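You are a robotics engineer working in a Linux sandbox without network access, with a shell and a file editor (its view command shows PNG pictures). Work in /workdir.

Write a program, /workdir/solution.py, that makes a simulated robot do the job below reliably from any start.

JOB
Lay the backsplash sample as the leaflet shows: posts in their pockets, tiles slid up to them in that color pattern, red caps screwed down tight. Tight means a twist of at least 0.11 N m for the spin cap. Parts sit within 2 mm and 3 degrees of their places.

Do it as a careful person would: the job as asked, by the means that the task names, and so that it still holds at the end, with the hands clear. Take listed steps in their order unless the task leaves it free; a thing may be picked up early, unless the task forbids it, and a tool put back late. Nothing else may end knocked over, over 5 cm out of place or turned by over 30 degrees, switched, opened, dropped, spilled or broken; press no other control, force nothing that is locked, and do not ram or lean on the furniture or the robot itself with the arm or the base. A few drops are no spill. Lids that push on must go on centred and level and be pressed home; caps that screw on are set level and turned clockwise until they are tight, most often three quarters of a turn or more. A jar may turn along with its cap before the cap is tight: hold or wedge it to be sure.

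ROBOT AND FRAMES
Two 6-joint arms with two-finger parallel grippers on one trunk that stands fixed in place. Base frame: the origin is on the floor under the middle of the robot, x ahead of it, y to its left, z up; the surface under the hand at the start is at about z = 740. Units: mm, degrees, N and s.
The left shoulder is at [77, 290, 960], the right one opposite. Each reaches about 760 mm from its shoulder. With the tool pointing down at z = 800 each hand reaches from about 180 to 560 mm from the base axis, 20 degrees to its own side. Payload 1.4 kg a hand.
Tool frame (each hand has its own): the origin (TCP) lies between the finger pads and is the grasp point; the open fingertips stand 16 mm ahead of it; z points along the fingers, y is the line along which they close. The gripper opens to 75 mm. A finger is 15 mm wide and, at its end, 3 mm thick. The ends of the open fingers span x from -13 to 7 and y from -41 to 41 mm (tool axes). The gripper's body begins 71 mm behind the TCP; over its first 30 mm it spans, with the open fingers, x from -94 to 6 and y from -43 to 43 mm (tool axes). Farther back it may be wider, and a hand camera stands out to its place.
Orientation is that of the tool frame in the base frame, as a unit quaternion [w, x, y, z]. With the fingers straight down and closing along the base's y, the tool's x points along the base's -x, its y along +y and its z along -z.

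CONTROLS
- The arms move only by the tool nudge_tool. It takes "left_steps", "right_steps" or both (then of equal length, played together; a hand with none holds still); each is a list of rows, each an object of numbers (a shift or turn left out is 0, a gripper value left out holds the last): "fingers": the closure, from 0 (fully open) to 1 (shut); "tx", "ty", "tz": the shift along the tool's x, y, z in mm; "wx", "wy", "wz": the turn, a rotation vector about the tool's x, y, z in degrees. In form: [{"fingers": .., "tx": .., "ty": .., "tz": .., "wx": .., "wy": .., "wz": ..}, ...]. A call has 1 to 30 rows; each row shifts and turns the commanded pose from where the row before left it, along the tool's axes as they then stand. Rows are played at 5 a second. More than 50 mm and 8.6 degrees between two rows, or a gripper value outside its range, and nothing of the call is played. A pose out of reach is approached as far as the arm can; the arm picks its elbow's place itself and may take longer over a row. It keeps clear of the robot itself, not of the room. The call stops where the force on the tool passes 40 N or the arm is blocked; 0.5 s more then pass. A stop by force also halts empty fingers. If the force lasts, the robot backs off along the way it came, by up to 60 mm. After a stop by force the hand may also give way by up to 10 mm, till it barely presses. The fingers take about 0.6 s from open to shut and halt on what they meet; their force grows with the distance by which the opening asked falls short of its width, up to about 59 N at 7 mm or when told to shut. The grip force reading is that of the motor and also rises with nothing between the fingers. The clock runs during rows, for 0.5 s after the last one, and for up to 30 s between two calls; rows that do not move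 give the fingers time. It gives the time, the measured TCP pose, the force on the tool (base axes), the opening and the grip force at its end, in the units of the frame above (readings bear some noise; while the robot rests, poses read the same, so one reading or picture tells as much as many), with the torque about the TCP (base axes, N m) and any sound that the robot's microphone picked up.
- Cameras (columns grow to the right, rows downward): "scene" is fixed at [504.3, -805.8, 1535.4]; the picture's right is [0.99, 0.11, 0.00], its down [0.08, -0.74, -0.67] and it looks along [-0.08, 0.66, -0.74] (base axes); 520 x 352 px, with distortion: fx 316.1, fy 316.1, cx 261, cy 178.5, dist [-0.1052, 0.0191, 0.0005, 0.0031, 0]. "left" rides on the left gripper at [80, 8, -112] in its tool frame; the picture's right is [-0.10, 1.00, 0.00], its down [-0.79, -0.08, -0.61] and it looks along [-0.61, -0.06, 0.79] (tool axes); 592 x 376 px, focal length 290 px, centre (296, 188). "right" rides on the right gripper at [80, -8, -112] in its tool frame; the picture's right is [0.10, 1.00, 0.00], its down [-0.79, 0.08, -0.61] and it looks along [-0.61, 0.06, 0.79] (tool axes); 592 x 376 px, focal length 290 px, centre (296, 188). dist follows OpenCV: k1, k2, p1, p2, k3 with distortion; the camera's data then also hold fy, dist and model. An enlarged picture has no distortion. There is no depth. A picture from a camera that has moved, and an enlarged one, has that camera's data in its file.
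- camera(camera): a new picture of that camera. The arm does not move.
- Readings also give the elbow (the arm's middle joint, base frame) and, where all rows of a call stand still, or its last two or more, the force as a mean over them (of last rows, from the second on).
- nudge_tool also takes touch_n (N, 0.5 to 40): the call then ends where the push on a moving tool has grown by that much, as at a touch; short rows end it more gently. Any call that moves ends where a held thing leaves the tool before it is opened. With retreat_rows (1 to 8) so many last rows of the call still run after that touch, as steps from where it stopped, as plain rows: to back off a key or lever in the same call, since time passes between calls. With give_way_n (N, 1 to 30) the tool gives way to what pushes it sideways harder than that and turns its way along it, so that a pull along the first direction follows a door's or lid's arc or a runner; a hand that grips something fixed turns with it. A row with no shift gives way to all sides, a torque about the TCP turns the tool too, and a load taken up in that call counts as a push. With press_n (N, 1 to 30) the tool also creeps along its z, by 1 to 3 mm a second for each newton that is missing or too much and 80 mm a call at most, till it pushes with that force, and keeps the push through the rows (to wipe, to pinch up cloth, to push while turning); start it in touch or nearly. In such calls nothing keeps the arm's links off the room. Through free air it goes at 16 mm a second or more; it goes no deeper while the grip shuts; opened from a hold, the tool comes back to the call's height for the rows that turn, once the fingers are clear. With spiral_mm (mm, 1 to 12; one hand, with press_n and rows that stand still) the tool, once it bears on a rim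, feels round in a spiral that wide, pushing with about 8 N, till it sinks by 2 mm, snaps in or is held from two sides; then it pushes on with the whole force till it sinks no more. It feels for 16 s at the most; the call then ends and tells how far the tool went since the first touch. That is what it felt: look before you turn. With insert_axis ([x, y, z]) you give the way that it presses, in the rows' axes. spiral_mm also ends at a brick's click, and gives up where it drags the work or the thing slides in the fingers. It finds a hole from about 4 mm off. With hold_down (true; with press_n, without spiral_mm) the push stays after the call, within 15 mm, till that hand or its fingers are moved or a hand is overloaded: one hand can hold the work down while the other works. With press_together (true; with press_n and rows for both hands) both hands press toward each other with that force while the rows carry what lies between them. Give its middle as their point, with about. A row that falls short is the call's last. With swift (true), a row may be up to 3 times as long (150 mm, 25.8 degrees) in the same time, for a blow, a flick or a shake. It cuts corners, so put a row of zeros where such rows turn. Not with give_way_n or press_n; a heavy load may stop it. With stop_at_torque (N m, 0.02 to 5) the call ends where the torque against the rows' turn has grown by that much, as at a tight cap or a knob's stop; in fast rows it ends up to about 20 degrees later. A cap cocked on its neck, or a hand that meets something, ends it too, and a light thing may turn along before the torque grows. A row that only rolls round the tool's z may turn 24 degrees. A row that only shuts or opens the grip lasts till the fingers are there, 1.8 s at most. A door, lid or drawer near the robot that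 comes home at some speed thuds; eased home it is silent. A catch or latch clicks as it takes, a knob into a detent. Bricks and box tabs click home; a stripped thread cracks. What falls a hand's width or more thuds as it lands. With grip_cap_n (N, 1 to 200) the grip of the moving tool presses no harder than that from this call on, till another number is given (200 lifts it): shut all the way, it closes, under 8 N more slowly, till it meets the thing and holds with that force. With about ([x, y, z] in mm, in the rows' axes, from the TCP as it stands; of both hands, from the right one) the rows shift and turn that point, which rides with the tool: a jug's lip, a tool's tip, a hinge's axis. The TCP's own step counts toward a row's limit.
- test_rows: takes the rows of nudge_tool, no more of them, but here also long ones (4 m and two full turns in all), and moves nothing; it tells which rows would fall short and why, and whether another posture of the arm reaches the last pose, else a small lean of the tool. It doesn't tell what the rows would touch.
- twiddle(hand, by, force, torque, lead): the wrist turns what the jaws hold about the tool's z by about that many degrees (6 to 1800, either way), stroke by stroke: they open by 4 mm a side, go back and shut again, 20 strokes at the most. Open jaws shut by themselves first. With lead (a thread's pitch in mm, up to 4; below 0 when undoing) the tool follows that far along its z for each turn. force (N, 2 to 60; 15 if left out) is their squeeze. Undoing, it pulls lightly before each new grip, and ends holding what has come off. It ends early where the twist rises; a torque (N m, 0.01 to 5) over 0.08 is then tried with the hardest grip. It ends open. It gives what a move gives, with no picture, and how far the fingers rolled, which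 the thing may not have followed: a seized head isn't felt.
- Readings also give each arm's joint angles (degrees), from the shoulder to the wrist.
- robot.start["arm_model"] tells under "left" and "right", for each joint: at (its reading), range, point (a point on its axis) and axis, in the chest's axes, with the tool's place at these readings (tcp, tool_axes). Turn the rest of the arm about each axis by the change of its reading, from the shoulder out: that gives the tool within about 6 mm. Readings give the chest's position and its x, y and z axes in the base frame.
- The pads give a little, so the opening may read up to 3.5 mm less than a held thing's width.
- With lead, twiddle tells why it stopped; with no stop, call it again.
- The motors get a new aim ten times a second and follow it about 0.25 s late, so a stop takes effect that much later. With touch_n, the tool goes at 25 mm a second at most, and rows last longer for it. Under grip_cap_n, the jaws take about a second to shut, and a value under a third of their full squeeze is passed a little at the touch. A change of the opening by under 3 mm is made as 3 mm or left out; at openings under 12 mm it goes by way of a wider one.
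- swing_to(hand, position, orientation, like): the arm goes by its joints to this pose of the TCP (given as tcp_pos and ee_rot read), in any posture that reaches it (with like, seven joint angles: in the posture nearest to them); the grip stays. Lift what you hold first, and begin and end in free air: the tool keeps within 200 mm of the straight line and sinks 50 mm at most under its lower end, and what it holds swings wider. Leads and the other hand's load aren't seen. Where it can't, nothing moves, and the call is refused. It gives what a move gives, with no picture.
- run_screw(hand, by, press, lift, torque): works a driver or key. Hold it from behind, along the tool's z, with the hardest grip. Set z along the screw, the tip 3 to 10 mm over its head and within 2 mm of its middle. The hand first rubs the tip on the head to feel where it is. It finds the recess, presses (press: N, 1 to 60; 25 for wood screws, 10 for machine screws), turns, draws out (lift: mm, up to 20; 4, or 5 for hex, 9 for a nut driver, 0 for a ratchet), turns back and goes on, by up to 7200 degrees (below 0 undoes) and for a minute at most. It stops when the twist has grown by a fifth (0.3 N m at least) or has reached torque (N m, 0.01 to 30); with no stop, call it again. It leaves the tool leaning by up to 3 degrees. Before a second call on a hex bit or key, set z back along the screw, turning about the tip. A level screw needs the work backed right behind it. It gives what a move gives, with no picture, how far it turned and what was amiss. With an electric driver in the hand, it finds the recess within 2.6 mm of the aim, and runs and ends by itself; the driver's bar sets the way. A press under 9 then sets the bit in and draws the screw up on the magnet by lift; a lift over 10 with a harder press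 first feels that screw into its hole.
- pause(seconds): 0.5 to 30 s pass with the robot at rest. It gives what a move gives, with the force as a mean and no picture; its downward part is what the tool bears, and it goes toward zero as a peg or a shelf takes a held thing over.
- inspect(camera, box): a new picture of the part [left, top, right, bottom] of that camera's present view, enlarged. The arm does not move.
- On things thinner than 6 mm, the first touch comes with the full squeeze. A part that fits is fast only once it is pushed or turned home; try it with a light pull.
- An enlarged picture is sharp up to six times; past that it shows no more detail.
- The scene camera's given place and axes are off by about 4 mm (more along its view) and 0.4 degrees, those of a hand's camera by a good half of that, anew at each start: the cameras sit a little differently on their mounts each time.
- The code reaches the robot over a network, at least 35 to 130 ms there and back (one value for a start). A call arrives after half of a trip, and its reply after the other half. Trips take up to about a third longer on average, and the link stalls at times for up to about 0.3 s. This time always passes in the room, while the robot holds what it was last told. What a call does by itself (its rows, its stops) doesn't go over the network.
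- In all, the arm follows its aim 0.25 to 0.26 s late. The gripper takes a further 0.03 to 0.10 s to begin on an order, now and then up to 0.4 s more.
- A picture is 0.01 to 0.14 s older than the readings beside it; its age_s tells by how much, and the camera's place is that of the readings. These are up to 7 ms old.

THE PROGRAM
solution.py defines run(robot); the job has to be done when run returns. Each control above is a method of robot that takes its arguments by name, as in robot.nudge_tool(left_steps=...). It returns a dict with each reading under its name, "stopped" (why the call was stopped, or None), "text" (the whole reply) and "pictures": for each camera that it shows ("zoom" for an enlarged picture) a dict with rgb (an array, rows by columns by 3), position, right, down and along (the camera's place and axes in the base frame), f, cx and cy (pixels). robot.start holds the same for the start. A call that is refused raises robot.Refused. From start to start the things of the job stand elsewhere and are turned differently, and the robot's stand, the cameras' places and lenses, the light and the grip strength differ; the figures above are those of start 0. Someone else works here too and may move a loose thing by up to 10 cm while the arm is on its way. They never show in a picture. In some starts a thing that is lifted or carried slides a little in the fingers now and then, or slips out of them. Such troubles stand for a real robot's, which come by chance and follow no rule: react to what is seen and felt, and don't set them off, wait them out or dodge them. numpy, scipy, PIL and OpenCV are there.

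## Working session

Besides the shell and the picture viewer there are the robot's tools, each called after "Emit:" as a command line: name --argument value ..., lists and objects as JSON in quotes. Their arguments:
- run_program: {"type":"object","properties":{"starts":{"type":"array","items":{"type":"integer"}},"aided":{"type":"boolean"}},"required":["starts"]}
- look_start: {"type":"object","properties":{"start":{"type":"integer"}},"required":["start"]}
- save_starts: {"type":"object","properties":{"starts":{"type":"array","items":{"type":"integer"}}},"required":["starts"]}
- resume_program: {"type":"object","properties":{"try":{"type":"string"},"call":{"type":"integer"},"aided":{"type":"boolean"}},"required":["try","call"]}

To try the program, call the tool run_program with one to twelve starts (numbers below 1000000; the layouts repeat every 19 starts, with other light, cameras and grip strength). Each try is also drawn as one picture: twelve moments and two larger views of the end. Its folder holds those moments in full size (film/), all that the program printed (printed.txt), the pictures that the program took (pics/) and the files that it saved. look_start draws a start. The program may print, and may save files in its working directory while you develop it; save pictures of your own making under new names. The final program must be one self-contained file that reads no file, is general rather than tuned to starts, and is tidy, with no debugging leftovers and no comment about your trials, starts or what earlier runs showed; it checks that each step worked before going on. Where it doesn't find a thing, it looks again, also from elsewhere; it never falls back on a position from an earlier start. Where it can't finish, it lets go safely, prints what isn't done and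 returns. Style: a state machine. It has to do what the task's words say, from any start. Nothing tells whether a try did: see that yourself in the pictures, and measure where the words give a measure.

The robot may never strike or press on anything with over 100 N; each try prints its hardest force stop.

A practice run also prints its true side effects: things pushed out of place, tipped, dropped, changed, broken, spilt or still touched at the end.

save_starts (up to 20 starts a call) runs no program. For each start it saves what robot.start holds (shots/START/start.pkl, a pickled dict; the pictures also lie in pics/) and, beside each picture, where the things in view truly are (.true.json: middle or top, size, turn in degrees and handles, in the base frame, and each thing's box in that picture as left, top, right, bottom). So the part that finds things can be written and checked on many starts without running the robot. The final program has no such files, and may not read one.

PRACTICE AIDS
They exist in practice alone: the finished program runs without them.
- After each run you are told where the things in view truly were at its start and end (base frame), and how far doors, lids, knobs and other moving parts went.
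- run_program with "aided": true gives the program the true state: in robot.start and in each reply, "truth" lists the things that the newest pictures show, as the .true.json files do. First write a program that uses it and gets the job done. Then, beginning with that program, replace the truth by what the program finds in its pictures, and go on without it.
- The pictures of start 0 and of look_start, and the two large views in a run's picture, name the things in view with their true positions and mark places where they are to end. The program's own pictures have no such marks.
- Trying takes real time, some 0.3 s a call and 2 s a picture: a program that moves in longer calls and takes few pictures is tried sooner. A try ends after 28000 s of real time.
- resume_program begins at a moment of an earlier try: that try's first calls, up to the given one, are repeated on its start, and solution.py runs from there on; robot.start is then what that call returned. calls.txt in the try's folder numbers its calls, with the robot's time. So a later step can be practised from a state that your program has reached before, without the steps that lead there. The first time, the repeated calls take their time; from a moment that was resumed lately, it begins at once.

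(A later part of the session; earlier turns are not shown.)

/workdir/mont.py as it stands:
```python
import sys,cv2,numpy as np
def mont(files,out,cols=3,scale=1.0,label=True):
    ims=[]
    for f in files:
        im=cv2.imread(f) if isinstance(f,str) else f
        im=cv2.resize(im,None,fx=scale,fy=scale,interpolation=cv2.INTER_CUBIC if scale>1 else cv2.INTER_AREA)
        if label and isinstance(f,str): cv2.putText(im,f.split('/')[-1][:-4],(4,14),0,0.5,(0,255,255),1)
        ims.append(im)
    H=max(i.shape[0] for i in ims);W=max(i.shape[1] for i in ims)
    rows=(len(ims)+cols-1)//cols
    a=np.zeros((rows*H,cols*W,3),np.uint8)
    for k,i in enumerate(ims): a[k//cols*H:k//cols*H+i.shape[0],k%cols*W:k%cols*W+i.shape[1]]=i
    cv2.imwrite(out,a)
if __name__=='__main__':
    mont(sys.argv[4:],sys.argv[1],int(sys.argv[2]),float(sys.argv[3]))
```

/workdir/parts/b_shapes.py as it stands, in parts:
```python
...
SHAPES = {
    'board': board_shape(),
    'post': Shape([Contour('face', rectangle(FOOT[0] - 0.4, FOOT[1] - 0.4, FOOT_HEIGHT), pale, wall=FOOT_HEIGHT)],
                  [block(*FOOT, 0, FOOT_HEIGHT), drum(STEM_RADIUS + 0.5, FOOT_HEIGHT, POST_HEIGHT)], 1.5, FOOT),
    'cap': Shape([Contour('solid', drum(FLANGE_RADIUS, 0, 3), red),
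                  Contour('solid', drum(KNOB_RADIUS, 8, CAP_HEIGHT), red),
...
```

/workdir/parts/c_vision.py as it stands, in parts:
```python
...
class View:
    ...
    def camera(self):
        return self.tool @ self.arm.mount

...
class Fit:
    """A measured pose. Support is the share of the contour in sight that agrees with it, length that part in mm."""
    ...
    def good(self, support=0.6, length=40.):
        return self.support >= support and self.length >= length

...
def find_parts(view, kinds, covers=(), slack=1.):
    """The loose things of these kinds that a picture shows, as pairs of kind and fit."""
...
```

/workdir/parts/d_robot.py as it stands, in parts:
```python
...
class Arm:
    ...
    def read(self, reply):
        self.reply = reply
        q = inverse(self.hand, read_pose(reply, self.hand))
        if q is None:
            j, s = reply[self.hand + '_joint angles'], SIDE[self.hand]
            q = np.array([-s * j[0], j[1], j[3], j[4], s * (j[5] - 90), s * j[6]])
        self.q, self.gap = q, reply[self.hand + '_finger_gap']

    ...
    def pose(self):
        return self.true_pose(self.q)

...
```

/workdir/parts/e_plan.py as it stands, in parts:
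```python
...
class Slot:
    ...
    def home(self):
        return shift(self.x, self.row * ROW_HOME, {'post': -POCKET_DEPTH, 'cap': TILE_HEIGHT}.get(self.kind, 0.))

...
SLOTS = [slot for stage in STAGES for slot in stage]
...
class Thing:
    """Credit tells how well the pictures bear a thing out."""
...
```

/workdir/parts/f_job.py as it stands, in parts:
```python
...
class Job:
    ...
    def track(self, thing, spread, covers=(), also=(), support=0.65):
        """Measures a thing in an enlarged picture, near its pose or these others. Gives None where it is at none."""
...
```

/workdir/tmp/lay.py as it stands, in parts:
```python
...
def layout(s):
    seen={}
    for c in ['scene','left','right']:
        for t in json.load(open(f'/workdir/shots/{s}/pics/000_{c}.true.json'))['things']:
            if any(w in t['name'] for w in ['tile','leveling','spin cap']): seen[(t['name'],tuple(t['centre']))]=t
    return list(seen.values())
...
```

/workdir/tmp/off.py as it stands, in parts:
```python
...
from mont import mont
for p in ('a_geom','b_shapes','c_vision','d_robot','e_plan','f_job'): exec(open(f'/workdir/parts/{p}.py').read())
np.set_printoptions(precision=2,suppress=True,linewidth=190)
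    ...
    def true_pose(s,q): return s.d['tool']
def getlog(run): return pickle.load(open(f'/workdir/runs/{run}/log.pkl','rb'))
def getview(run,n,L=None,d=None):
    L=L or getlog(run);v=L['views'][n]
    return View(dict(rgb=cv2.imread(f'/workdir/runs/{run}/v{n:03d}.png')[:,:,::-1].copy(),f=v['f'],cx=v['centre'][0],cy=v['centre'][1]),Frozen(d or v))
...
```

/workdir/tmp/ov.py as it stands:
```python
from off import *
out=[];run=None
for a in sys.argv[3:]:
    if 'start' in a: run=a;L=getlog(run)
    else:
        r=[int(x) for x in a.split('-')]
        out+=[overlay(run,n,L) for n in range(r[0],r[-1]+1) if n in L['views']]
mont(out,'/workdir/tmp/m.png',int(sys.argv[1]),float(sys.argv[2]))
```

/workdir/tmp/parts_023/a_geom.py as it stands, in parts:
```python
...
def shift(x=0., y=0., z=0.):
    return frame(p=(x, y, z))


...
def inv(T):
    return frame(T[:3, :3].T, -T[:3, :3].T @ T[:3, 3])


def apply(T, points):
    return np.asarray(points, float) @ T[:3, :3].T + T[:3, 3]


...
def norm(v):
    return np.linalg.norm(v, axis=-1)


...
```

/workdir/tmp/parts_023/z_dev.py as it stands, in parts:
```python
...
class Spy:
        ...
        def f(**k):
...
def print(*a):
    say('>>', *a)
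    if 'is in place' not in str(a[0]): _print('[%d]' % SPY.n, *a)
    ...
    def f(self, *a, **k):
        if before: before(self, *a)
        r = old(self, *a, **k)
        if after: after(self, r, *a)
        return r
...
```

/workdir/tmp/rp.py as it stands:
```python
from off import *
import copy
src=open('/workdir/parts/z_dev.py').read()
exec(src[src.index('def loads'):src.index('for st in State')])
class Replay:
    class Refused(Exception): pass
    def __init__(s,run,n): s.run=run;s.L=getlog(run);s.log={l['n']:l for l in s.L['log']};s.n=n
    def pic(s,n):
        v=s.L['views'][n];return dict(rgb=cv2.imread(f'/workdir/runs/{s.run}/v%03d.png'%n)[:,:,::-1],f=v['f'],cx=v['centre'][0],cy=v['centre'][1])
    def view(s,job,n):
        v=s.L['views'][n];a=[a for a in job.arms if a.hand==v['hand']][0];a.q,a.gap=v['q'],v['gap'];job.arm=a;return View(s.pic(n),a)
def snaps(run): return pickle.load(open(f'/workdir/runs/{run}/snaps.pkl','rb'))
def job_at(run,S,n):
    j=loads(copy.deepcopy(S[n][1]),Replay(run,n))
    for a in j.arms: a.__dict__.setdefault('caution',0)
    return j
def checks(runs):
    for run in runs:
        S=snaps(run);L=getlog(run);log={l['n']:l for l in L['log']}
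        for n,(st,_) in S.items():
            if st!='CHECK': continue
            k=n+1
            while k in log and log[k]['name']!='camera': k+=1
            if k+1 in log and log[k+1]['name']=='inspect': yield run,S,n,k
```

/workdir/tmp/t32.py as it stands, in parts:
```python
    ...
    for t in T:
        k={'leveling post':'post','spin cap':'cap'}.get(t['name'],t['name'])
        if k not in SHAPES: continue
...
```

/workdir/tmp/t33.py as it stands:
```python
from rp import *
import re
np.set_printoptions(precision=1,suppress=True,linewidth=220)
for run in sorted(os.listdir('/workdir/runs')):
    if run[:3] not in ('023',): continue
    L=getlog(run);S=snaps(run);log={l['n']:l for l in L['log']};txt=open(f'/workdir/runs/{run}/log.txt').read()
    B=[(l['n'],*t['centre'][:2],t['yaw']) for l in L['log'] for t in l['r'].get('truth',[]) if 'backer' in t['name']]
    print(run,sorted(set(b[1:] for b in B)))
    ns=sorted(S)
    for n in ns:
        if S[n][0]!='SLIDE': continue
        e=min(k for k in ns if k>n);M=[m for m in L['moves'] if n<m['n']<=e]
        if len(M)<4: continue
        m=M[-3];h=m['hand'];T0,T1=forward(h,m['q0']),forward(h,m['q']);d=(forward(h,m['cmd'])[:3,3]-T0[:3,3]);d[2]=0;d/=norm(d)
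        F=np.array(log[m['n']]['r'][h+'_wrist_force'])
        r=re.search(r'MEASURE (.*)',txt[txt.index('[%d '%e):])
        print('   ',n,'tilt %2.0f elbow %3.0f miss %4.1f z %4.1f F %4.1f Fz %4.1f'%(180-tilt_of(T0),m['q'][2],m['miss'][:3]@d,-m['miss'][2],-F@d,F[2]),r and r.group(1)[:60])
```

```bash
cd /workdir/tmp; cat > t44.py <<'EOF'
# survey sightings, old against new code
import sys,os,pickle
P=sys.argv[1]
src=open('off.py').read().replace("/workdir/parts/",P+'/');exec(src)
kinds={s.kind for s in SLOTS};from lay import layout
tp=fp=0;fps={};miss=0;cred=[]
for run in sorted(os.listdir('/workdir/runs')):
    if run[:3] not in ('022','023'): continue
    L=getlog(run);T=[({'leveling post':'post','spin cap':'cap'}.get(t['name'],t['name']),np.array(t['centre'][:2])) for t in layout(int(run.split('start')[1])%19)]
    for n in [n for n in sorted(L['views']) if 0<n<=20][:6]:
        F=[f for f in L['fits'] if f['views'][0]['n']==n]
        v=getview(run,n,L,F[-1]['views'][0] if F else None)
        for k,r in find_parts(v,kinds,slack=1.5):
            if r.support<.8: continue
            if any(k==a and norm(p-r.pose[:2,3])<25 for a,p in T): tp+=1;cred.append(r.support**4*r.length)
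            else: fps.setdefault(k,[]).append((run[9:],n,int(r.support**4*r.length)))
print(P,tp,np.mean(cred),fps)
EOF
(python3 t44.py /workdir/tmp/parts_023 > o1.txt & python3 t44.py /workdir/parts > o2.txt; wait); cat o1.txt o2.txt
```

```text
/workdir/tmp/parts_023 255 187.22441607362143 {'post': [('20', 3, 76), ('22', 6, 142), ('22', 9, 129), ('39', 20, 55), ('41', 6, 142), ('41', 9, 130), ('48', 6, 61), ('48', 20, 33), ('53', 6, 70), ('55', 14, 57), ('55', 20, 43)], 'green long tile': [('24', 9, 333), ('52', 20, 351)], 'white long tile': [('24', 9, 384), ('45', 9, 345), ('47', 20, 146)], 'white half tile': [('27', 9, 79), ('47', 3, 159)]}
/workdir/parts 251 195.52552265397054 {'post': [('20', 3, 76), ('22', 6, 142), ('22', 9, 129), ('39', 20, 50), ('41', 6, 142), ('41', 9, 130), ('41', 20, 142), ('48', 6, 59), ('48', 20, 33), ('53', 6, 70), ('55', 14, 57), ('55', 20, 43)], 'white long tile': [('24', 9, 384), ('45', 9, 345), ('47', 20, 138)], 'white half tile': [('30', 20, 80), ('47', 3, 171), ('55', 3, 143)]}
```

Emit:
run_program --starts '[53,48,54,56,61,65,66,74]' --aided true

```text
start 53: the program ran to its end; ended at 823 s after 561 calls; force stops 0; side effects: none; picture: runs/024_start53/film.png
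truly, at the start (base frame, mm): tile backer board middle [448.0, -131.0, 749.0], turned 8.0 degrees; green long tile middle [572.0, -535.0, 758.0], turned -90.0 degrees; white long tile middle [565.0, 195.0, 758.0], turned -73.0 degrees; green long tile middle [488.0, 172.0, 758.0], turned -73.0 degrees; white half tile middle [492.0, -535.0, 758.0], turned -90.0 degrees; blue half tile middle [412.0, -534.0, 758.0], turned -90.0 degrees; leveling post middle [362.0, 220.0, 764.0], turned 153.0 degrees; leveling post middle [353.0, -432.0, 761.0], turned -2.0 degrees; spin cap middle [443.0, 63.0, 759.0], turned -158.0 degrees; spin cap middle [344.0, -594.0, 760.0], turned -34.0 degrees; right tile board middle [457.0, -535.0, 747.0], turned -90.0 degrees; left tile board middle [455.0, 161.0, 747.0], turned -73.0 degrees; knurled bonnet nut middle [550.0, 733.0, 766.0], turned -90.0 degrees
truly, at the end (base frame, mm): tile backer board middle [448.0, -131.0, 749.0], turned 8.0 degrees; green long tile middle [451.0, -157.0, 758.0], turned 8.0 degrees; white long tile middle [521.0, -94.0, 758.0], turned 8.0 degrees; green long tile middle [369.0, -115.0, 758.0], turned 7.0 degrees; white half tile middle [338.0, -172.0, 758.0], turned 7.0 degrees; blue half tile middle [565.0, -142.0, 758.0], turned 8.0 degrees; leveling post middle [372.0, -142.0, 768.0], turned 7.0 degrees; leveling post middle [525.0, -120.0, 768.0], turned 7.0 degrees; spin cap middle [525.0, -120.0, 776.0], turned 126.0 degrees; spin cap middle [372.0, -142.0, 776.0], turned 98.0 degrees; right tile board middle [457.0, -535.0, 747.0], turned -90.0 degrees; left tile board middle [455.0, 161.0, 747.0], turned -73.0 degrees
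[560] The sample is laid and both caps are tight.
front middle g -0.6 0.2 z4.0 y0.0; rear right whi 1.0 0.1 z4.0 y0.0; rear left gree 0.4 0.4 z4.0 y-1.0; front left whi -0.0 1.1 z4.0 y-1.0; front right bl -0.3 -0.8 z4.0 y0.0; left post -0.4 -0.3 z14.0 y-1.0; right post 1.4 0.2 z14.0 y-1.0; right cap 1.4 0.2 z22.0 ; left cap -0.4 -0.3 z22.0

start 48: the program ran to its end; ended at 656 s after 489 calls; force stops 0; side effects: none; picture: runs/024_start48/film.png
truly, at the start (base frame, mm): tile backer board middle [545.0, -120.0, 749.0], turned 91.0 degrees; green long tile middle [600.0, -473.0, 758.0], turned -98.0 degrees; white long tile middle [653.0, 188.0, 758.0], turned -92.0 degrees; green long tile middle [573.0, 191.0, 758.0], turned -92.0 degrees; white half tile middle [521.0, -462.0, 758.0], turned -98.0 degrees; blue half tile middle [441.0, -452.0, 758.0], turned -98.0 degrees; leveling post middle [442.0, 277.0, 764.0], turned 15.0 degrees; leveling post middle [354.0, -421.0, 764.0], turned 127.0 degrees; spin cap middle [506.0, 271.0, 760.0], turned 156.0 degrees; spin cap middle [457.0, -537.0, 760.0], turned -176.0 degrees; right tile board middle [486.0, -458.0, 747.0], turned -98.0 degrees
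truly, at the end (base frame, mm): tile backer board middle [545.0, -120.0, 749.0], turned 91.0 degrees; green long tile middle [600.0, -473.0, 758.0], turned -98.0 degrees; white long tile middle [518.0, -44.0, 758.0], turned -89.0 degrees; green long tile middle [521.0, -197.0, 758.0], turned 91.0 degrees; white half tile middle [521.0, -462.0, 758.0], turned -98.0 degrees; blue half tile middle [569.0, -4.0, 758.0], turned 91.0 degrees; leveling post middle [544.0, -43.0, 768.0], turned -89.0 degrees; leveling post middle [547.0, -197.0, 768.0], turned -89.0 degrees; spin cap middle [505.0, 271.0, 760.0], turned 156.0 degrees; spin cap middle [457.0, -537.0, 760.0], turned -176.0 degrees; right tile board middle [486.0, -458.0, 747.0], turned -98.0 degrees; left tile board middle [538.0, 193.0, 747.0], turned -92.0 degrees
[488] Not done: front left white half tile, front middle green long tile, front right blue half tile, left cap, right cap.
rear left gree -277.5 -75.2 z4.0 y-9.0; rear right whi 0.1 -0.7 z4.0 y0.0; rear left gree -0.2 -1.1 z4.0 y0.0; front left whi -226.9 56.4 z4.0 y-9.0; front right bl 1.0 0.4 z4.0 y0.0; right post 0.6 -0.3 z14.0 y0.0; left post -0.6 -0.7 z14.0 y0.0; right cap 315.2 33.2 z6.0 ; left cap -339.0 95.3 z6.0

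start 54: the program ran to its end; ended at 815 s after 537 calls; force stops 0; side effects: none; picture: runs/024_start54/film.png
truly, at the start (base frame, mm): tile backer board middle [447.0, -44.0, 749.0], turned -13.0 degrees; green long tile middle [606.0, -472.0, 758.0], turned -81.0 degrees; white long tile middle [594.0, 258.0, 758.0], turned -99.0 degrees; green long tile middle [515.0, 271.0, 758.0], turned -99.0 degrees; white half tile middle [527.0, -485.0, 758.0], turned -81.0 degrees; blue half tile middle [448.0, -498.0, 758.0], turned -81.0 degrees; leveling post middle [302.0, 287.0, 758.0], turned -46.0 degrees; leveling post middle [349.0, -513.0, 764.0], turned 177.0 degrees; spin cap middle [382.0, 301.0, 760.0], turned 174.0 degrees; spin cap middle [290.0, -367.0, 755.0], turned 21.0 degrees; right tile board middle [492.0, -491.0, 747.0], turned -81.0 degrees; left tile board middle [480.0, 277.0, 747.0], turned -99.0 degrees
truly, at the end (base frame, mm): tile backer board middle [447.0, -44.0, 749.0], turned -13.0 degrees; green long tile middle [441.0, -70.0, 758.0], turned 167.0 degrees; white long tile middle [528.0, -35.0, 758.0], turned 167.0 degrees; green long tile middle [379.0, -1.0, 758.0], turned 167.0 degrees; white half tile middle [330.0, -44.0, 758.0], turned -13.0 degrees; blue half tile middle [553.0, -95.0, 758.0], turned -13.0 degrees; leveling post middle [372.0, -27.0, 768.0], turned -15.0 degrees; spin cap middle [372.0, -27.0, 776.0], turned -132.0 degrees; spin cap middle [522.0, -61.0, 776.0], turned -144.0 degrees; right tile board middle [492.0, -491.0, 747.0], turned -81.0 degrees; left tile board middle [480.0, 277.0, 747.0], turned -99.0 degrees; cold handle middle [544.0, 700.0, 787.0], turned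 -90.0 degrees
[536] The sample is laid and both caps are tight.
front middle g 0.0 -0.3 z4.0 y0.0; rear right whi 0.5 0.6 z4.0 y0.0; rear left gree 0.5 0.2 z4.0 y0.0; front left whi 0.6 0.1 z4.0 y0.0; front right bl 0.2 0.6 z4.0 y0.0; left post -0.5 -0.3 z14.0 y-2.0; right post 0.5 0.3 z14.0 y-1.0; left cap -0.5 -0.3 z22.0 ; right cap 0.5 0.3 z22.0

start 56: the program ran to its end; ended at 955 s after 629 calls; force stops 0; side effects: none; picture: runs/024_start56/film.png
truly, at the start (base frame, mm): tile backer board middle [465.0, -118.0, 749.0], turned 85.0 degrees; green long tile middle [584.0, -487.0, 758.0], turned -95.0 degrees; white long tile middle [611.0, 225.0, 758.0], turned -91.0 degrees; green long tile middle [531.0, 226.0, 758.0], turned -91.0 degrees; white half tile middle [505.0, -480.0, 758.0], turned -95.0 degrees; blue half tile middle [425.0, -473.0, 758.0], turned -95.0 degrees; leveling post middle [332.0, 117.0, 758.0], turned 116.0 degrees; leveling post middle [379.0, -543.0, 764.0], turned 113.0 degrees; spin cap middle [439.0, 207.0, 760.0], turned 160.0 degrees; spin cap middle [439.0, -383.0, 760.0], turned -82.0 degrees; left tile board middle [496.0, 226.0, 747.0], turned -91.0 degrees; right tile board middle [470.0, -477.0, 747.0], turned -95.0 degrees
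truly, at the end (base frame, mm): tile backer board middle [465.0, -118.0, 749.0], turned 85.0 degrees; green long tile middle [492.0, -120.0, 758.0], turned 85.0 degrees; white long tile middle [445.0, -39.0, 758.0], turned -95.0 degrees; green long tile middle [431.0, -192.0, 758.0], turned -95.0 degrees; white half tile middle [481.0, -235.0, 758.0], turned 86.0 degrees; blue half tile middle [501.0, -6.0, 758.0], turned 86.0 degrees; leveling post middle [472.0, -41.0, 768.0], turned -95.0 degrees; spin cap middle [472.0, -41.0, 776.0], turned 49.0 degrees; spin cap middle [458.0, -194.0, 776.0], turned -40.0 degrees; right tile board middle [470.0, -477.0, 747.0], turned -95.0 degrees; left tile board middle [496.0, 226.0, 747.0], turned -91.0 degrees; cold handle middle [594.0, 700.0, 787.0], turned -90.0 degrees
[23] Setback in GRASP: a pose is out of the right arm's reach.
[628] The sample is laid and both caps are tight.
front middle g 0.4 -0.7 z4.0 y0.0; rear right whi 0.6 0.4 z4.0 y0.0; rear left gree -0.3 1.0 z4.0 y0.0; front left whi -0.6 0.3 z4.0 y1.0; front right bl 0.1 0.3 z4.0 y1.0; right post 0.9 -0.3 z14.0 y0.0; right cap 0.9 -0.3 z22.0 ; left cap 0.1 0.3 z22.0

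start 61: the program ran to its end; ended at 1041 s after 697 calls; force stops 0; side effects: none; picture: runs/024_start61/film.png
truly, at the start (base frame, mm): tile backer board middle [534.0, -80.0, 749.0], turned -80.0 degrees; green long tile middle [610.0, -395.0, 758.0], turned -90.0 degrees; white long tile middle [609.0, 243.0, 758.0], turned -99.0 degrees; green long tile middle [530.0, 256.0, 758.0], turned -99.0 degrees; white half tile middle [530.0, -395.0, 758.0], turned -90.0 degrees; blue half tile middle [450.0, -395.0, 758.0], turned -90.0 degrees; leveling post middle [402.0, 181.0, 762.0], turned 149.0 degrees; leveling post middle [501.0, -491.0, 762.0], turned 49.0 degrees; spin cap middle [334.0, 198.0, 759.0], turned -14.0 degrees; spin cap middle [333.0, -479.0, 758.0], turned 137.0 degrees; right tile board middle [495.0, -395.0, 747.0], turned -90.0 degrees; left tile board middle [496.0, 261.0, 747.0], turned -99.0 degrees
truly, at the end (base frame, mm): tile backer board middle [534.0, -79.0, 749.0], turned -80.0 degrees; green long tile middle [508.0, -84.0, 758.0], turned 100.0 degrees; white long tile middle [574.0, -150.0, 758.0], turned -81.0 degrees; green long tile middle [547.0, 0.0, 758.0], turned 100.0 degrees; white half tile middle [488.0, 30.0, 758.0], turned 100.0 degrees; blue half tile middle [527.0, -197.0, 758.0], turned 101.0 degrees; leveling post middle [521.0, -4.0, 768.0], turned 98.0 degrees; spin cap middle [521.0, -4.0, 776.0], turned 30.0 degrees; spin cap middle [547.0, -155.0, 776.0], turned -3.0 degrees; right tile board middle [495.0, -395.0, 747.0], turned -90.0 degrees; left tile board middle [496.0, 261.0, 747.0], turned -99.0 degrees
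[202] Setback in GRASP: a pose is out of the left arm's reach.
[696] The sample is laid and both caps are tight.
front middle g 0.4 -0.1 z4.0 y0.0; rear right whi 0.5 0.7 z4.0 y-1.0; rear left gree 0.9 0.1 z4.0 y0.0; front left whi -0.7 0.0 z4.0 y0.0; front right bl 0.4 -1.0 z4.0 y1.0; left post 0.3 0.2 z14.0 y-2.0; left cap 0.3 0.2 z22.0 ; right cap 0.7 -0.4 z22.0

start 65: the program ran to its end; ended at 908 s after 585 calls; force stops 0; side effects: none; picture: runs/024_start65/film.png
truly, at the start (base frame, mm): tile backer board middle [470.0, -111.0, 749.0], turned 103.0 degrees; green long tile middle [647.0, -446.0, 758.0], turned -88.0 degrees; white long tile middle [606.0, 233.0, 758.0], turned -87.0 degrees; green long tile middle [526.0, 228.0, 758.0], turned -87.0 degrees; white half tile middle [567.0, -449.0, 758.0], turned -88.0 degrees; blue half tile middle [487.0, -453.0, 758.0], turned -88.0 degrees; leveling post middle [436.0, 213.0, 764.0], turned 175.0 degrees; leveling post middle [377.0, -524.0, 762.0], turned 24.0 degrees; spin cap middle [346.0, 198.0, 760.0], turned -176.0 degrees; spin cap middle [371.0, -377.0, 759.0], turned -110.0 degrees; right tile board middle [532.0, -451.0, 747.0], turned -88.0 degrees; left tile board middle [491.0, 226.0, 747.0], turned -87.0 degrees
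truly, at the end (base frame, mm): tile backer board middle [470.0, -111.0, 749.0], turned 103.0 degrees; green long tile middle [497.0, -105.0, 758.0], turned 102.0 degrees; white long tile middle [428.0, -43.0, 758.0], turned -78.0 degrees; green long tile middle [460.0, -191.0, 758.0], turned -78.0 degrees; white half tile middle [521.0, -217.0, 758.0], turned -77.0 degrees; blue half tile middle [472.0, 7.0, 758.0], turned -76.0 degrees; leveling post middle [487.0, -186.0, 768.0], turned 100.0 degrees; spin cap middle [453.0, -36.0, 776.0], turned -171.0 degrees; spin cap middle [487.0, -186.0, 776.0], turned 63.0 degrees; right tile board middle [532.0, -451.0, 747.0], turned -88.0 degrees; left tile board middle [491.0, 226.0, 747.0], turned -87.0 degrees; cold handle middle [594.0, 700.0, 787.0], turned -90.0 degrees
[584] The sample is laid and both caps are tight.
front middle g -0.2 -1.3 z4.0 y-1.0; rear right whi -0.7 -0.8 z4.0 y-1.0; rear left gree 0.7 1.3 z4.0 y-1.0; front left whi -0.2 0.6 z4.0 y0.0; front right bl -0.1 -2.1 z4.0 y1.0; left post -0.5 0.3 z14.0 y-3.0; right cap 0.5 -0.3 z22.0 ; left cap -0.5 0.3 z22.0

start 66: the program ran to its end; ended at 1099 s after 730 calls; force stops 0; side effects: none; picture: runs/024_start66/film.png
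truly, at the start (base frame, mm): tile backer board middle [540.0, -12.0, 749.0], turned -84.0 degrees; green long tile middle [632.0, -315.0, 758.0], turned -69.0 degrees; white long tile middle [616.0, 318.0, 758.0], turned -85.0 degrees; green long tile middle [536.0, 311.0, 758.0], turned -85.0 degrees; white half tile middle [557.0, -343.0, 758.0], turned -69.0 degrees; blue half tile middle [482.0, -372.0, 758.0], turned -69.0 degrees; leveling post middle [415.0, 397.0, 762.0], turned -173.0 degrees; leveling post middle [523.0, -253.0, 762.0], turned -120.0 degrees; spin cap middle [338.0, 301.0, 758.0], turned 74.0 degrees; spin cap middle [568.0, -420.0, 760.0], turned -146.0 degrees; left tile board middle [501.0, 308.0, 747.0], turned -85.0 degrees; right tile board middle [524.0, -356.0, 747.0], turned -69.0 degrees
truly, at the end (base frame, mm): tile backer board middle [540.0, -12.0, 749.0], turned -84.0 degrees; green long tile middle [514.0, -14.0, 758.0], turned 96.0 degrees; white long tile middle [576.0, -86.0, 758.0], turned 96.0 degrees; green long tile middle [560.0, 67.0, 758.0], turned -84.0 degrees; white half tile middle [502.0, 100.0, 758.0], turned 95.0 degrees; blue half tile middle [525.0, -128.0, 758.0], turned 96.0 degrees; leveling post middle [533.0, 65.0, 768.0], turned -86.0 degrees; leveling post middle [548.0, -88.0, 768.0], turned -84.0 degrees; spin cap middle [533.0, 65.0, 776.0], turned 14.0 degrees; spin cap middle [548.0, -88.0, 776.0], turned -132.0 degrees; left tile board middle [502.0, 307.0, 747.0], turned -85.0 degrees; right tile board middle [524.0, -356.0, 747.0], turned -69.0 degrees
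[130] Setback in PUT: the left hand stays 7 mm from its aim.
[181] Setback in GRASP: a pose is out of the left arm's reach.
[729] The sample is laid and both caps are tight.
front middle g -0.7 0.3 z4.0 y0.0; rear right whi 1.0 1.7 z4.0 y0.0; rear left gree -0.1 1.7 z4.0 y0.0; front left whi -0.8 0.3 z4.0 y-1.0; front right bl -0.8 -0.6 z4.0 y0.0; left post -0.9 1.1 z14.0 y-2.0; right post 0.0 0.0 z14.0 y0.0; left cap -0.9 1.1 z22.0 ; right cap 0.0 0.0 z22.0

start 74: the program ran to its end; ended at 1092 s after 700 calls; force stops 0; side effects: none; picture: runs/024_start74/film.png
truly, at the start (base frame, mm): tile backer board middle [531.0, -48.0, 749.0], turned -99.0 degrees; green long tile middle [617.0, -400.0, 758.0], turned -99.0 degrees; white long tile middle [610.0, 255.0, 758.0], turned -90.0 degrees; green long tile middle [530.0, 255.0, 758.0], turned -90.0 degrees; white half tile middle [538.0, -387.0, 758.0], turned -99.0 degrees; blue half tile middle [459.0, -374.0, 758.0], turned -99.0 degrees; leveling post middle [456.0, 249.0, 764.0], turned -62.0 degrees; leveling post middle [392.0, -466.0, 761.0], turned -122.0 degrees; spin cap middle [361.0, 353.0, 758.0], turned 77.0 degrees; spin cap middle [432.0, -295.0, 760.0], turned 67.0 degrees; right tile board middle [504.0, -381.0, 747.0], turned -99.0 degrees; left tile board middle [495.0, 255.0, 747.0], turned -90.0 degrees
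truly, at the end (base frame, mm): tile backer board middle [531.0, -48.0, 749.0], turned -99.0 degrees; green long tile middle [504.0, -44.0, 758.0], turned 82.0 degrees; white long tile middle [546.0, -128.0, 758.0], turned -99.0 degrees; green long tile middle [569.0, 23.0, 758.0], turned -99.0 degrees; white half tile middle [522.0, 69.0, 758.0], turned 81.0 degrees; blue half tile middle [488.0, -158.0, 758.0], turned 82.0 degrees; leveling post middle [543.0, 27.0, 768.0], turned -101.0 degrees; leveling post middle [520.0, -124.0, 768.0], turned 79.0 degrees; spin cap middle [543.0, 27.0, 776.0], turned 49.0 degrees; spin cap middle [520.0, -124.0, 776.0], turned 134.0 degrees; right tile board middle [504.0, -381.0, 747.0], turned -99.0 degrees; left tile board middle [495.0, 255.0, 747.0], turned -90.0 degrees
[274] Setback in PUT: the right arm was stopped: stopped in row 6 (right hand): the held thing left the tool; the commanded pose is now the measured one.
[275] The blue half tile has left the hand.
[699] The sample is laid and both caps are tight.
front middle g 0.3 -0.9 z4.0 y1.0; rear right whi 0.3 0.9 z4.0 y0.0; rear left gree 0.3 0.0 z4.0 y0.0; front left whi 0.4 -0.8 z4.0 y0.0; front right bl 0.8 1.1 z4.0 y1.0; left post 0.4 0.1 z14.0 y-2.0; right post 0.4 1.0 z14.0 y-2.0; left cap 0.4 0.1 z22.0 ; right cap 0.4 1.0 z22.0
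```

```bash
cd /workdir/tmp; sed -i "s/('023',)/(sys.argv[1],)/" t33.py; python3 t33.py 024 | sed 's/ tile//; s/front //; s/middle //; s/right //; s/left //' | cut -c1-118
```

```text
024_start48 [(545.0, -120.0, 91.0)]
    184 tilt  3 elbow  77 miss  7.6 z -0.2 F  5.1 Fz  0.8 rear green long [-0.1 -0.7 -0.9 -0.4  0.  -0. ]
    250 tilt 23 elbow  59 miss  7.0 z -2.0 F  4.9 Fz  0.7 rear white long [ 0.1 -0.1  0.2  0.1  0.1 -0. ]
    294 tilt 41 elbow  72 miss  5.5 z  3.6 F  4.7 Fz -0.3 blue half [ 2.  -2.8 -2.8  1.2 -0.4  0.6]
    306 tilt 34 elbow  61 miss  6.1 z  2.5 F  4.7 Fz  0.6 blue half [ 1.8 -2.9 -2.7  1.1 -0.4  0.6]
    319 tilt 34 elbow  60 miss  6.0 z  2.5 F  5.7 Fz -0.2 blue half [ 1.3 -2.9 -2.4  1.3 -0.6  0.7]
    331 tilt 34 elbow  60 miss  5.3 z  2.5 F  6.1 Fz  0.5 blue half [ 1.9 -2.8 -2.6  1.2 -0.4  0.5]
    343 tilt 34 elbow  60 miss  6.0 z  2.1 F  5.9 Fz -0.1 blue half [ 2.  -3.2 -2.9  1.1 -0.6  0.7]
    357 tilt 34 elbow  61 miss  6.4 z  2.7 F  5.6 Fz -0.4 blue half [ 1.7 -2.9 -2.6  1.2 -0.5  0.6]
    371 tilt 34 elbow  61 miss  5.1 z  1.9 F  4.8 Fz  0.2 blue half [ 1.6 -2.9 -2.6  1.2 -0.5  0.6]
    383 tilt 35 elbow  61 miss  5.9 z  2.0 F  3.8 Fz -1.2 blue half [ 1.9 -3.2 -3.   1.1 -0.7  0.7]
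    396 tilt 34 elbow  60 miss  5.5 z  3.0 F  5.2 Fz -0.9 blue half [ 1.6 -2.8 -2.6  1.2 -0.5  0.6]
    409 tilt 34 elbow  60 miss  5.7 z  3.0 F  4.4 Fz -0.4 blue half [ 1.8 -3.1 -2.9  1.1 -0.6  0.6]
    421 tilt 35 elbow  61 miss  6.2 z  3.1 F  4.1 Fz -1.4 blue half [ 1.9 -3.1 -2.9  1.1 -0.5  0.6]
    434 tilt 34 elbow  62 miss  6.4 z  3.1 F  5.5 Fz -1.0 blue half [ 1.8 -2.9 -2.7  1.2 -0.5  0.6]
    447 tilt 35 elbow  60 miss  6.0 z  2.0 F  4.4 Fz -0.5 blue half [ 1.6 -2.8 -2.6  1.2 -0.4  0.6]
    461 tilt 34 elbow  61 miss  5.6 z  2.5 F  3.4 Fz -0.8 blue half [ 1.6 -2.9 -2.6  1.2 -0.5  0.6]
    473 tilt 35 elbow  61 miss  5.5 z  2.8 F  5.5 Fz -1.5 blue half [ 1.8 -3.2 -2.9  1.1 -0.6  0.7]Traceback (most recent call last):
  File "/workdir/tmp/t33.py", line 12, in <module>
    e=min(k for k in ns if k>n);M=[m for m in L['moves'] if n<m['n']<=e]
ValueError: min() iterable argument is empty
```

```bash
cd /workdir/tmp; sed -i "s/e=min(k for k in ns if k>n)/e=min([k for k in ns if k>n]+[n])/" t33.py; python3 t33.py 024 | sed 's/ tile//; s/front //; s/middle //; s/right //; s/left //' | cut -c1-118 | tail -n +19; awk -F'[][ ]' '$2>=290 && $2<=319' ../runs/024_start48/log.txt | cut -c1-170; python3 ov.py 2 1.2 024_start48 293-294 305-306
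```

```text
[290 398s] CHECK right
[293 403s]  board [ 0.5  0.4  0.5  0.  -0.5 -0.1] s1.00 l332
[294 403s]  track blue ha [-0.2 -3.2 -1.6  2.  -0.3  0.9] s0.99 l210 s0.97 l210 s0.97 l210 s0.97 l210 s0.49 l108 s0.49 l108 s0.61 l126 s0.97 l210 s0.51 l120 s0.97 l210 s0
[294 403s]  MEASURE front right blue half tile [ -0.2 -24.4  -1.6   2.   -0.3   0.9]
[294 403s] SLIDE right
[294 403s]  shove right 0.00 tilt 38.16
[297 409s]  board [-0.4  3.1  0.3  0.4  0.3 -0.2] s0.74 l168
[302 416s] CHECK right
[305 420s]  board [-1.4  0.6  0.1  0.2 -0.4 -0.2] s1.00 l268
[306 420s]  track blue ha [ 2.  -2.8 -2.8  1.2 -0.4  0.6] s0.96 l198 s0.96 l198 s0.96 l198 s0.96 l198 s0.96 l198 s0.96 l198 s0.28 l60 s0.96 l198 s0.18 l36 s0.48 l96
[306 420s]  MEASURE front right blue half tile [ 2.  -2.8 -2.8  1.2 -0.4  0.6]
[306 420s] SLIDE right
[306 420s]  shove right 0.00 tilt 32.11
[309 425s]  board [-1.9  1.5 -0.2  0.7 -0.  -0.2] s1.00 l184
[315 433s] CHECK right
[318 437s]  board [-0.9  0.1  0.3  0.2 -0.4 -0.1] s1.00 l232
[319 437s]  track blue ha [ 1.8 -2.9 -2.7  1.1 -0.4  0.6] s0.90 l186 s0.90 l186 s0.90 l186 s0.90 l186 s0.90 l186 s0.90 l186 s0.31 l66 s0.91 l189 s0.25 l48 s0.47 l87
[319 437s]  MEASURE front right blue half tile [ 1.8 -2.9 -2.7  1.1 -0.4  0.6]
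[319 437s] SLIDE right
[319 437s]  shove right 0.00 tilt 32.11
```

View /workdir/tmp/m.png

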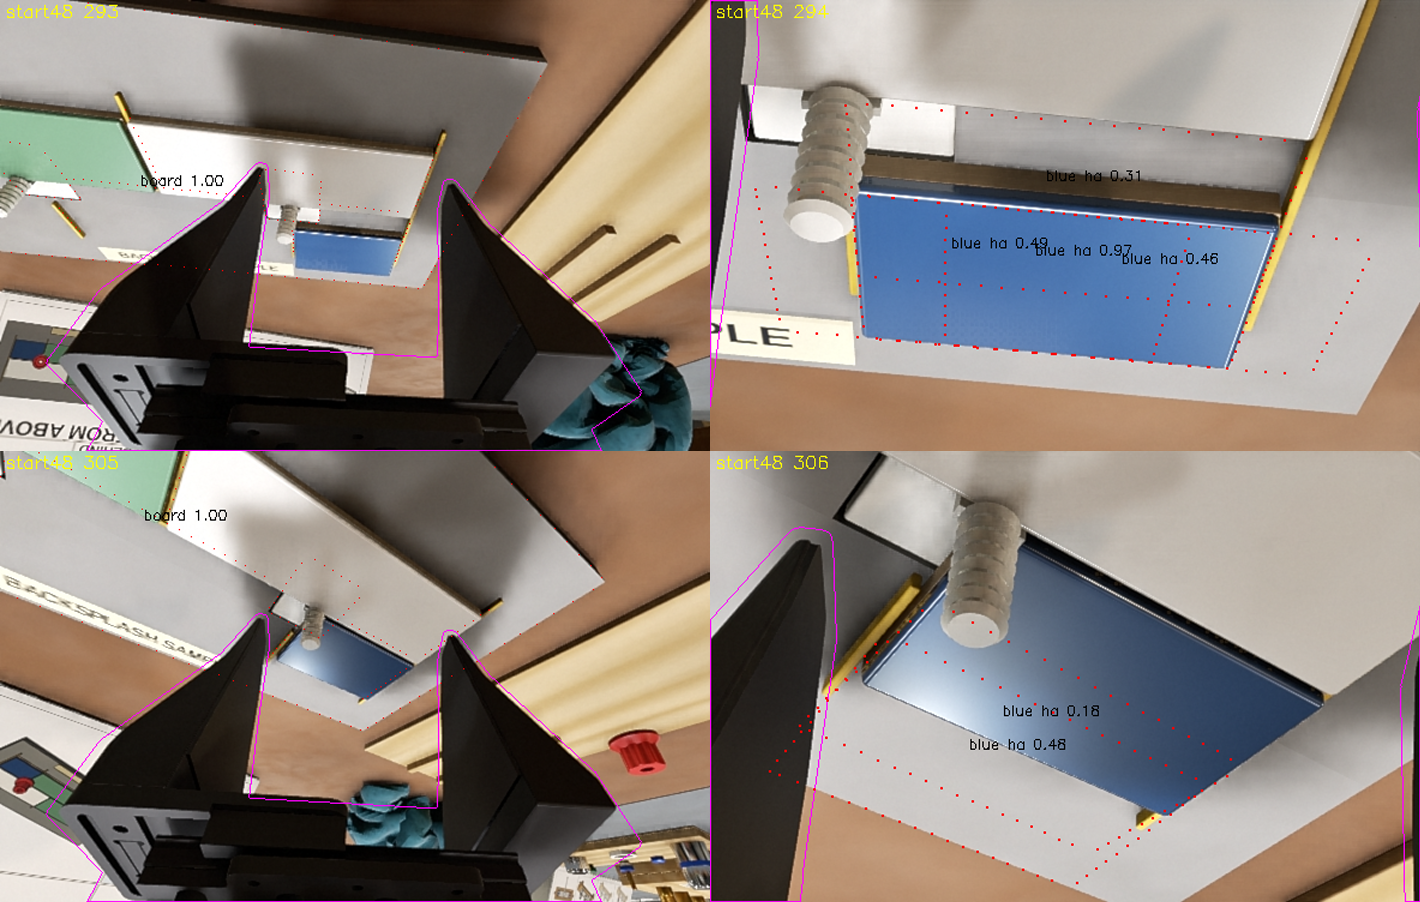

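```bash
cd /workdir/tmp; cat t21.py | head -30; cat > t45.py <<'EOF'
from rp import *
res={};seen=[]
for run in sorted(os.listdir('/workdir/runs')):
    if run[:3] not in ('023','024'): continue
    L=getlog(run);S=snaps(run);log={l['n']:l for l in L['log']}
    for _,_,n,k in checks([run]):
        j=job_at(run,S,n);slot=j.route.slot
        if slot not in j.placed: continue
        Fb=[f for f in L['fits'] if f['kind']=='board' and f['views'][0]['n']==k][-1];B=Fb['res']['pose']
        Ft=[f for f in L['fits'] if f['views'][0]['n']==k+1];v=getview(run,k+1,L,Ft[0]['views'][0])
        if run[:3]=='024':
            F=[Fit(**f['res']) for f in Ft];F=[f for f in F if f.good(.75,.4*sum(SHAPES[slot.kind].size))];p=max(F,key=lambda f:f.merit).pose if F else None
        else:
            j.arm.zoom=lambda *a:v
            tall=[Thing('post',B@shift(x,0,-3.5)) for x in(-76.4,76.4) if slot.row]
            lane=[shift(slot.x,slot.row*y) for y in np.linspace(26.4,48.4,4) if slot.row]
            p=j.track(Thing(slot.kind,B@j.placed[slot]),(3,4,2,3,3,3),tall,[B@l for l in lane],.75)
        if p is None or not slot.row or not j.slides[slot]: continue
        P=inv(B)@p;c=apply(P,(0,0,8));eye=apply(inv(B),v.camera[:3,3]);c2=eye+(c-eye)*(8-eye[2])/(c[2]-eye[2])
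        e=np.r_[c-slot.home[:3,3]-(0,0,8),(c2-slot.home[:3,3])[:2]]*[1,slot.row,1,1,slot.row]
        if e[1]<3.5 and abs(e[0])<8 and (run,slot) not in seen: res.setdefault(slot.kind,[]).append(e);seen.append((run,slot))
for k,a in sorted(res.items()): a=np.array(a);print(k,len(a),'mean',a.mean(0),'sd',a.std(0));print('   raw',np.sort(a[:,1]).round(1));print('   ray',np.sort(a[:,4]).round(1))
EOF
time python3 t45.py
```

```text
# dataset of tile measurements with truth
from off import *
import re
out=[]
for r in sorted(glob.glob('/workdir/runs/017_*')+glob.glob('/workdir/runs/02[2-9]_*')):
    run=r.split('/')[-1];L=getlog(run)
    for line in open(r+'/log.txt'):
        m=re.match(r'\[(\d+) .*MEASURE (.*?) (\[.*\]|None)',line)
        if not m: continue
        n=int(m[1]);slot=[s for s in SLOTS if str(s)==m[2]][0]
        tr=[l for l in L['log'] if l['n']==n-1][0]['r']['truth'];b=[t for t in tr if 'backer' in t['name']]
        if not b: continue
        B=flat(*b[0]['centre'][:2],BOARD_TOP,b[0]['yaw']);name={'post':'leveling post','cap':'spin cap'}.get(slot.kind,slot.kind)
        c=[(apply(inv(B),t['centre'])-slot.home[:3,3],wrap(t['yaw']-b[0]['yaw'],180)) for t in tr if t['name']==name]
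        if not c: continue
        c=min(c,key=lambda c:norm(c[0]))
        Fb=[f for f in L['fits'] if f['views'][0]['n']==n-1];Ft=[f for f in L['fits'] if f['views'][0]['n']==n]
        out.append(dict(run=run,n=n,slot=(slot.kind,slot.x,slot.row),truth=c,meas=None if m[3]=='None' else np.array(m[3][1:-1].split(),float),Fb=Fb,Ft=Ft,vb=L['views'][n-1],vt=L['views'][n]))
pickle.dump(out,open('meas.pkl','wb'));print(len(out))
rows=[]
for e in out:
    if e['slot'][2]==0 or e['meas'] is None: continue
    v=e['Ft'][0]['views'][0];cam=v['tool']@v['mount'];B=e['Fb'][-1]['res']['pose'];p=apply(inv(B),cam[:3,3])-[e['slot'][1],e['slot'][2]*26.4+e['meas'][1],0]
    t=e['truth'][0]
    if abs(t[2]-4)>0.5 or abs(t[0])>1.6: print('not in lane',e['run'],e['n'],e['slot'],t,e['meas'])
    else: rows.append((e['slot'][0],abs(p[0])>abs(p[1]),e['meas'][0],e['meas'][1]-t[1],e['meas'][2]))
for k in sorted({r[:2] for r in rows}):
    a=np.array([r[2:] for r in rows if r[:2]==k]);print(k,len(a),'rms',np.sqrt((a**2).mean(0)),'mean',a.mean(0),'max',abs(a).max(0))
blue half tile 15 mean [-0.11 -0.12 -1.34 -0.35 -0.37] sd [0.96 0.99 0.6  0.86 0.43]
   raw [-1.1 -0.8 -0.7 -0.6 -0.6 -0.5 -0.5 -0.4 -0.4 -0.4 -0.4 -0.3  0.7  1.2  2.9]
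   ray [-1.2 -0.9 -0.7 -0.7 -0.6 -0.5 -0.5 -0.4 -0.3 -0.3 -0.3 -0.2  0.   0.2  0.7]
green long tile 31 mean [-0.08 -0.07 -0.64 -0.34 -0.16] sd [0.62 0.74 0.7  0.57 0.77]
   raw [-1.1 -0.7 -0.7 -0.6 -0.6 -0.5 -0.5 -0.4 -0.4 -0.4 -0.4 -0.3 -0.3 -0.3 -0.3 -0.2 -0.2 -0.2 -0.2 -0.1 -0.1 -0.1  0.   0.   0.   0.2  0.3  0.5  0.9  1.1  3.2]
   ray [-1.1 -1.  -0.7 -0.7 -0.7 -0.7 -0.6 -0.6 -0.6 -0.5 -0.5 -0.5 -0.4 -0.4 -0.4 -0.3 -0.3 -0.3 -0.3 -0.2 -0.2 -0.1 -0.1  0.   0.   0.1  0.3  0.5  0.9  1.   3.2]
white half tile 15 mean [ 0.11 -0.32 -0.32 -0.02 -0.38] sd [0.68 0.28 0.56 0.45 0.35]
   raw [-0.7 -0.7 -0.7 -0.6 -0.5 -0.4 -0.4 -0.2 -0.2 -0.2 -0.1 -0.1 -0.   0.1  0.1]
   ray [-0.8 -0.8 -0.7 -0.7 -0.7 -0.6 -0.6 -0.4 -0.3 -0.2 -0.1  0.   0.   0.1  0.2]
white long tile 16 mean [ 0.19  0.11 -0.26  0.33  0.09] sd [0.49 0.76 0.38 0.54 0.7 ]
   raw [-0.9 -0.9 -0.7 -0.5 -0.4 -0.2 -0.2 -0.2  0.1  0.1  0.2  0.3  0.4  1.2  1.4  1.7]
   ray [-0.9 -0.9 -0.5 -0.4 -0.4 -0.3 -0.2 -0.2  0.1  0.2  0.3  0.3  0.4  0.9  1.2  1.7]
real	0m45.484s
user	0m44.198s
sys	0m0.816s
```

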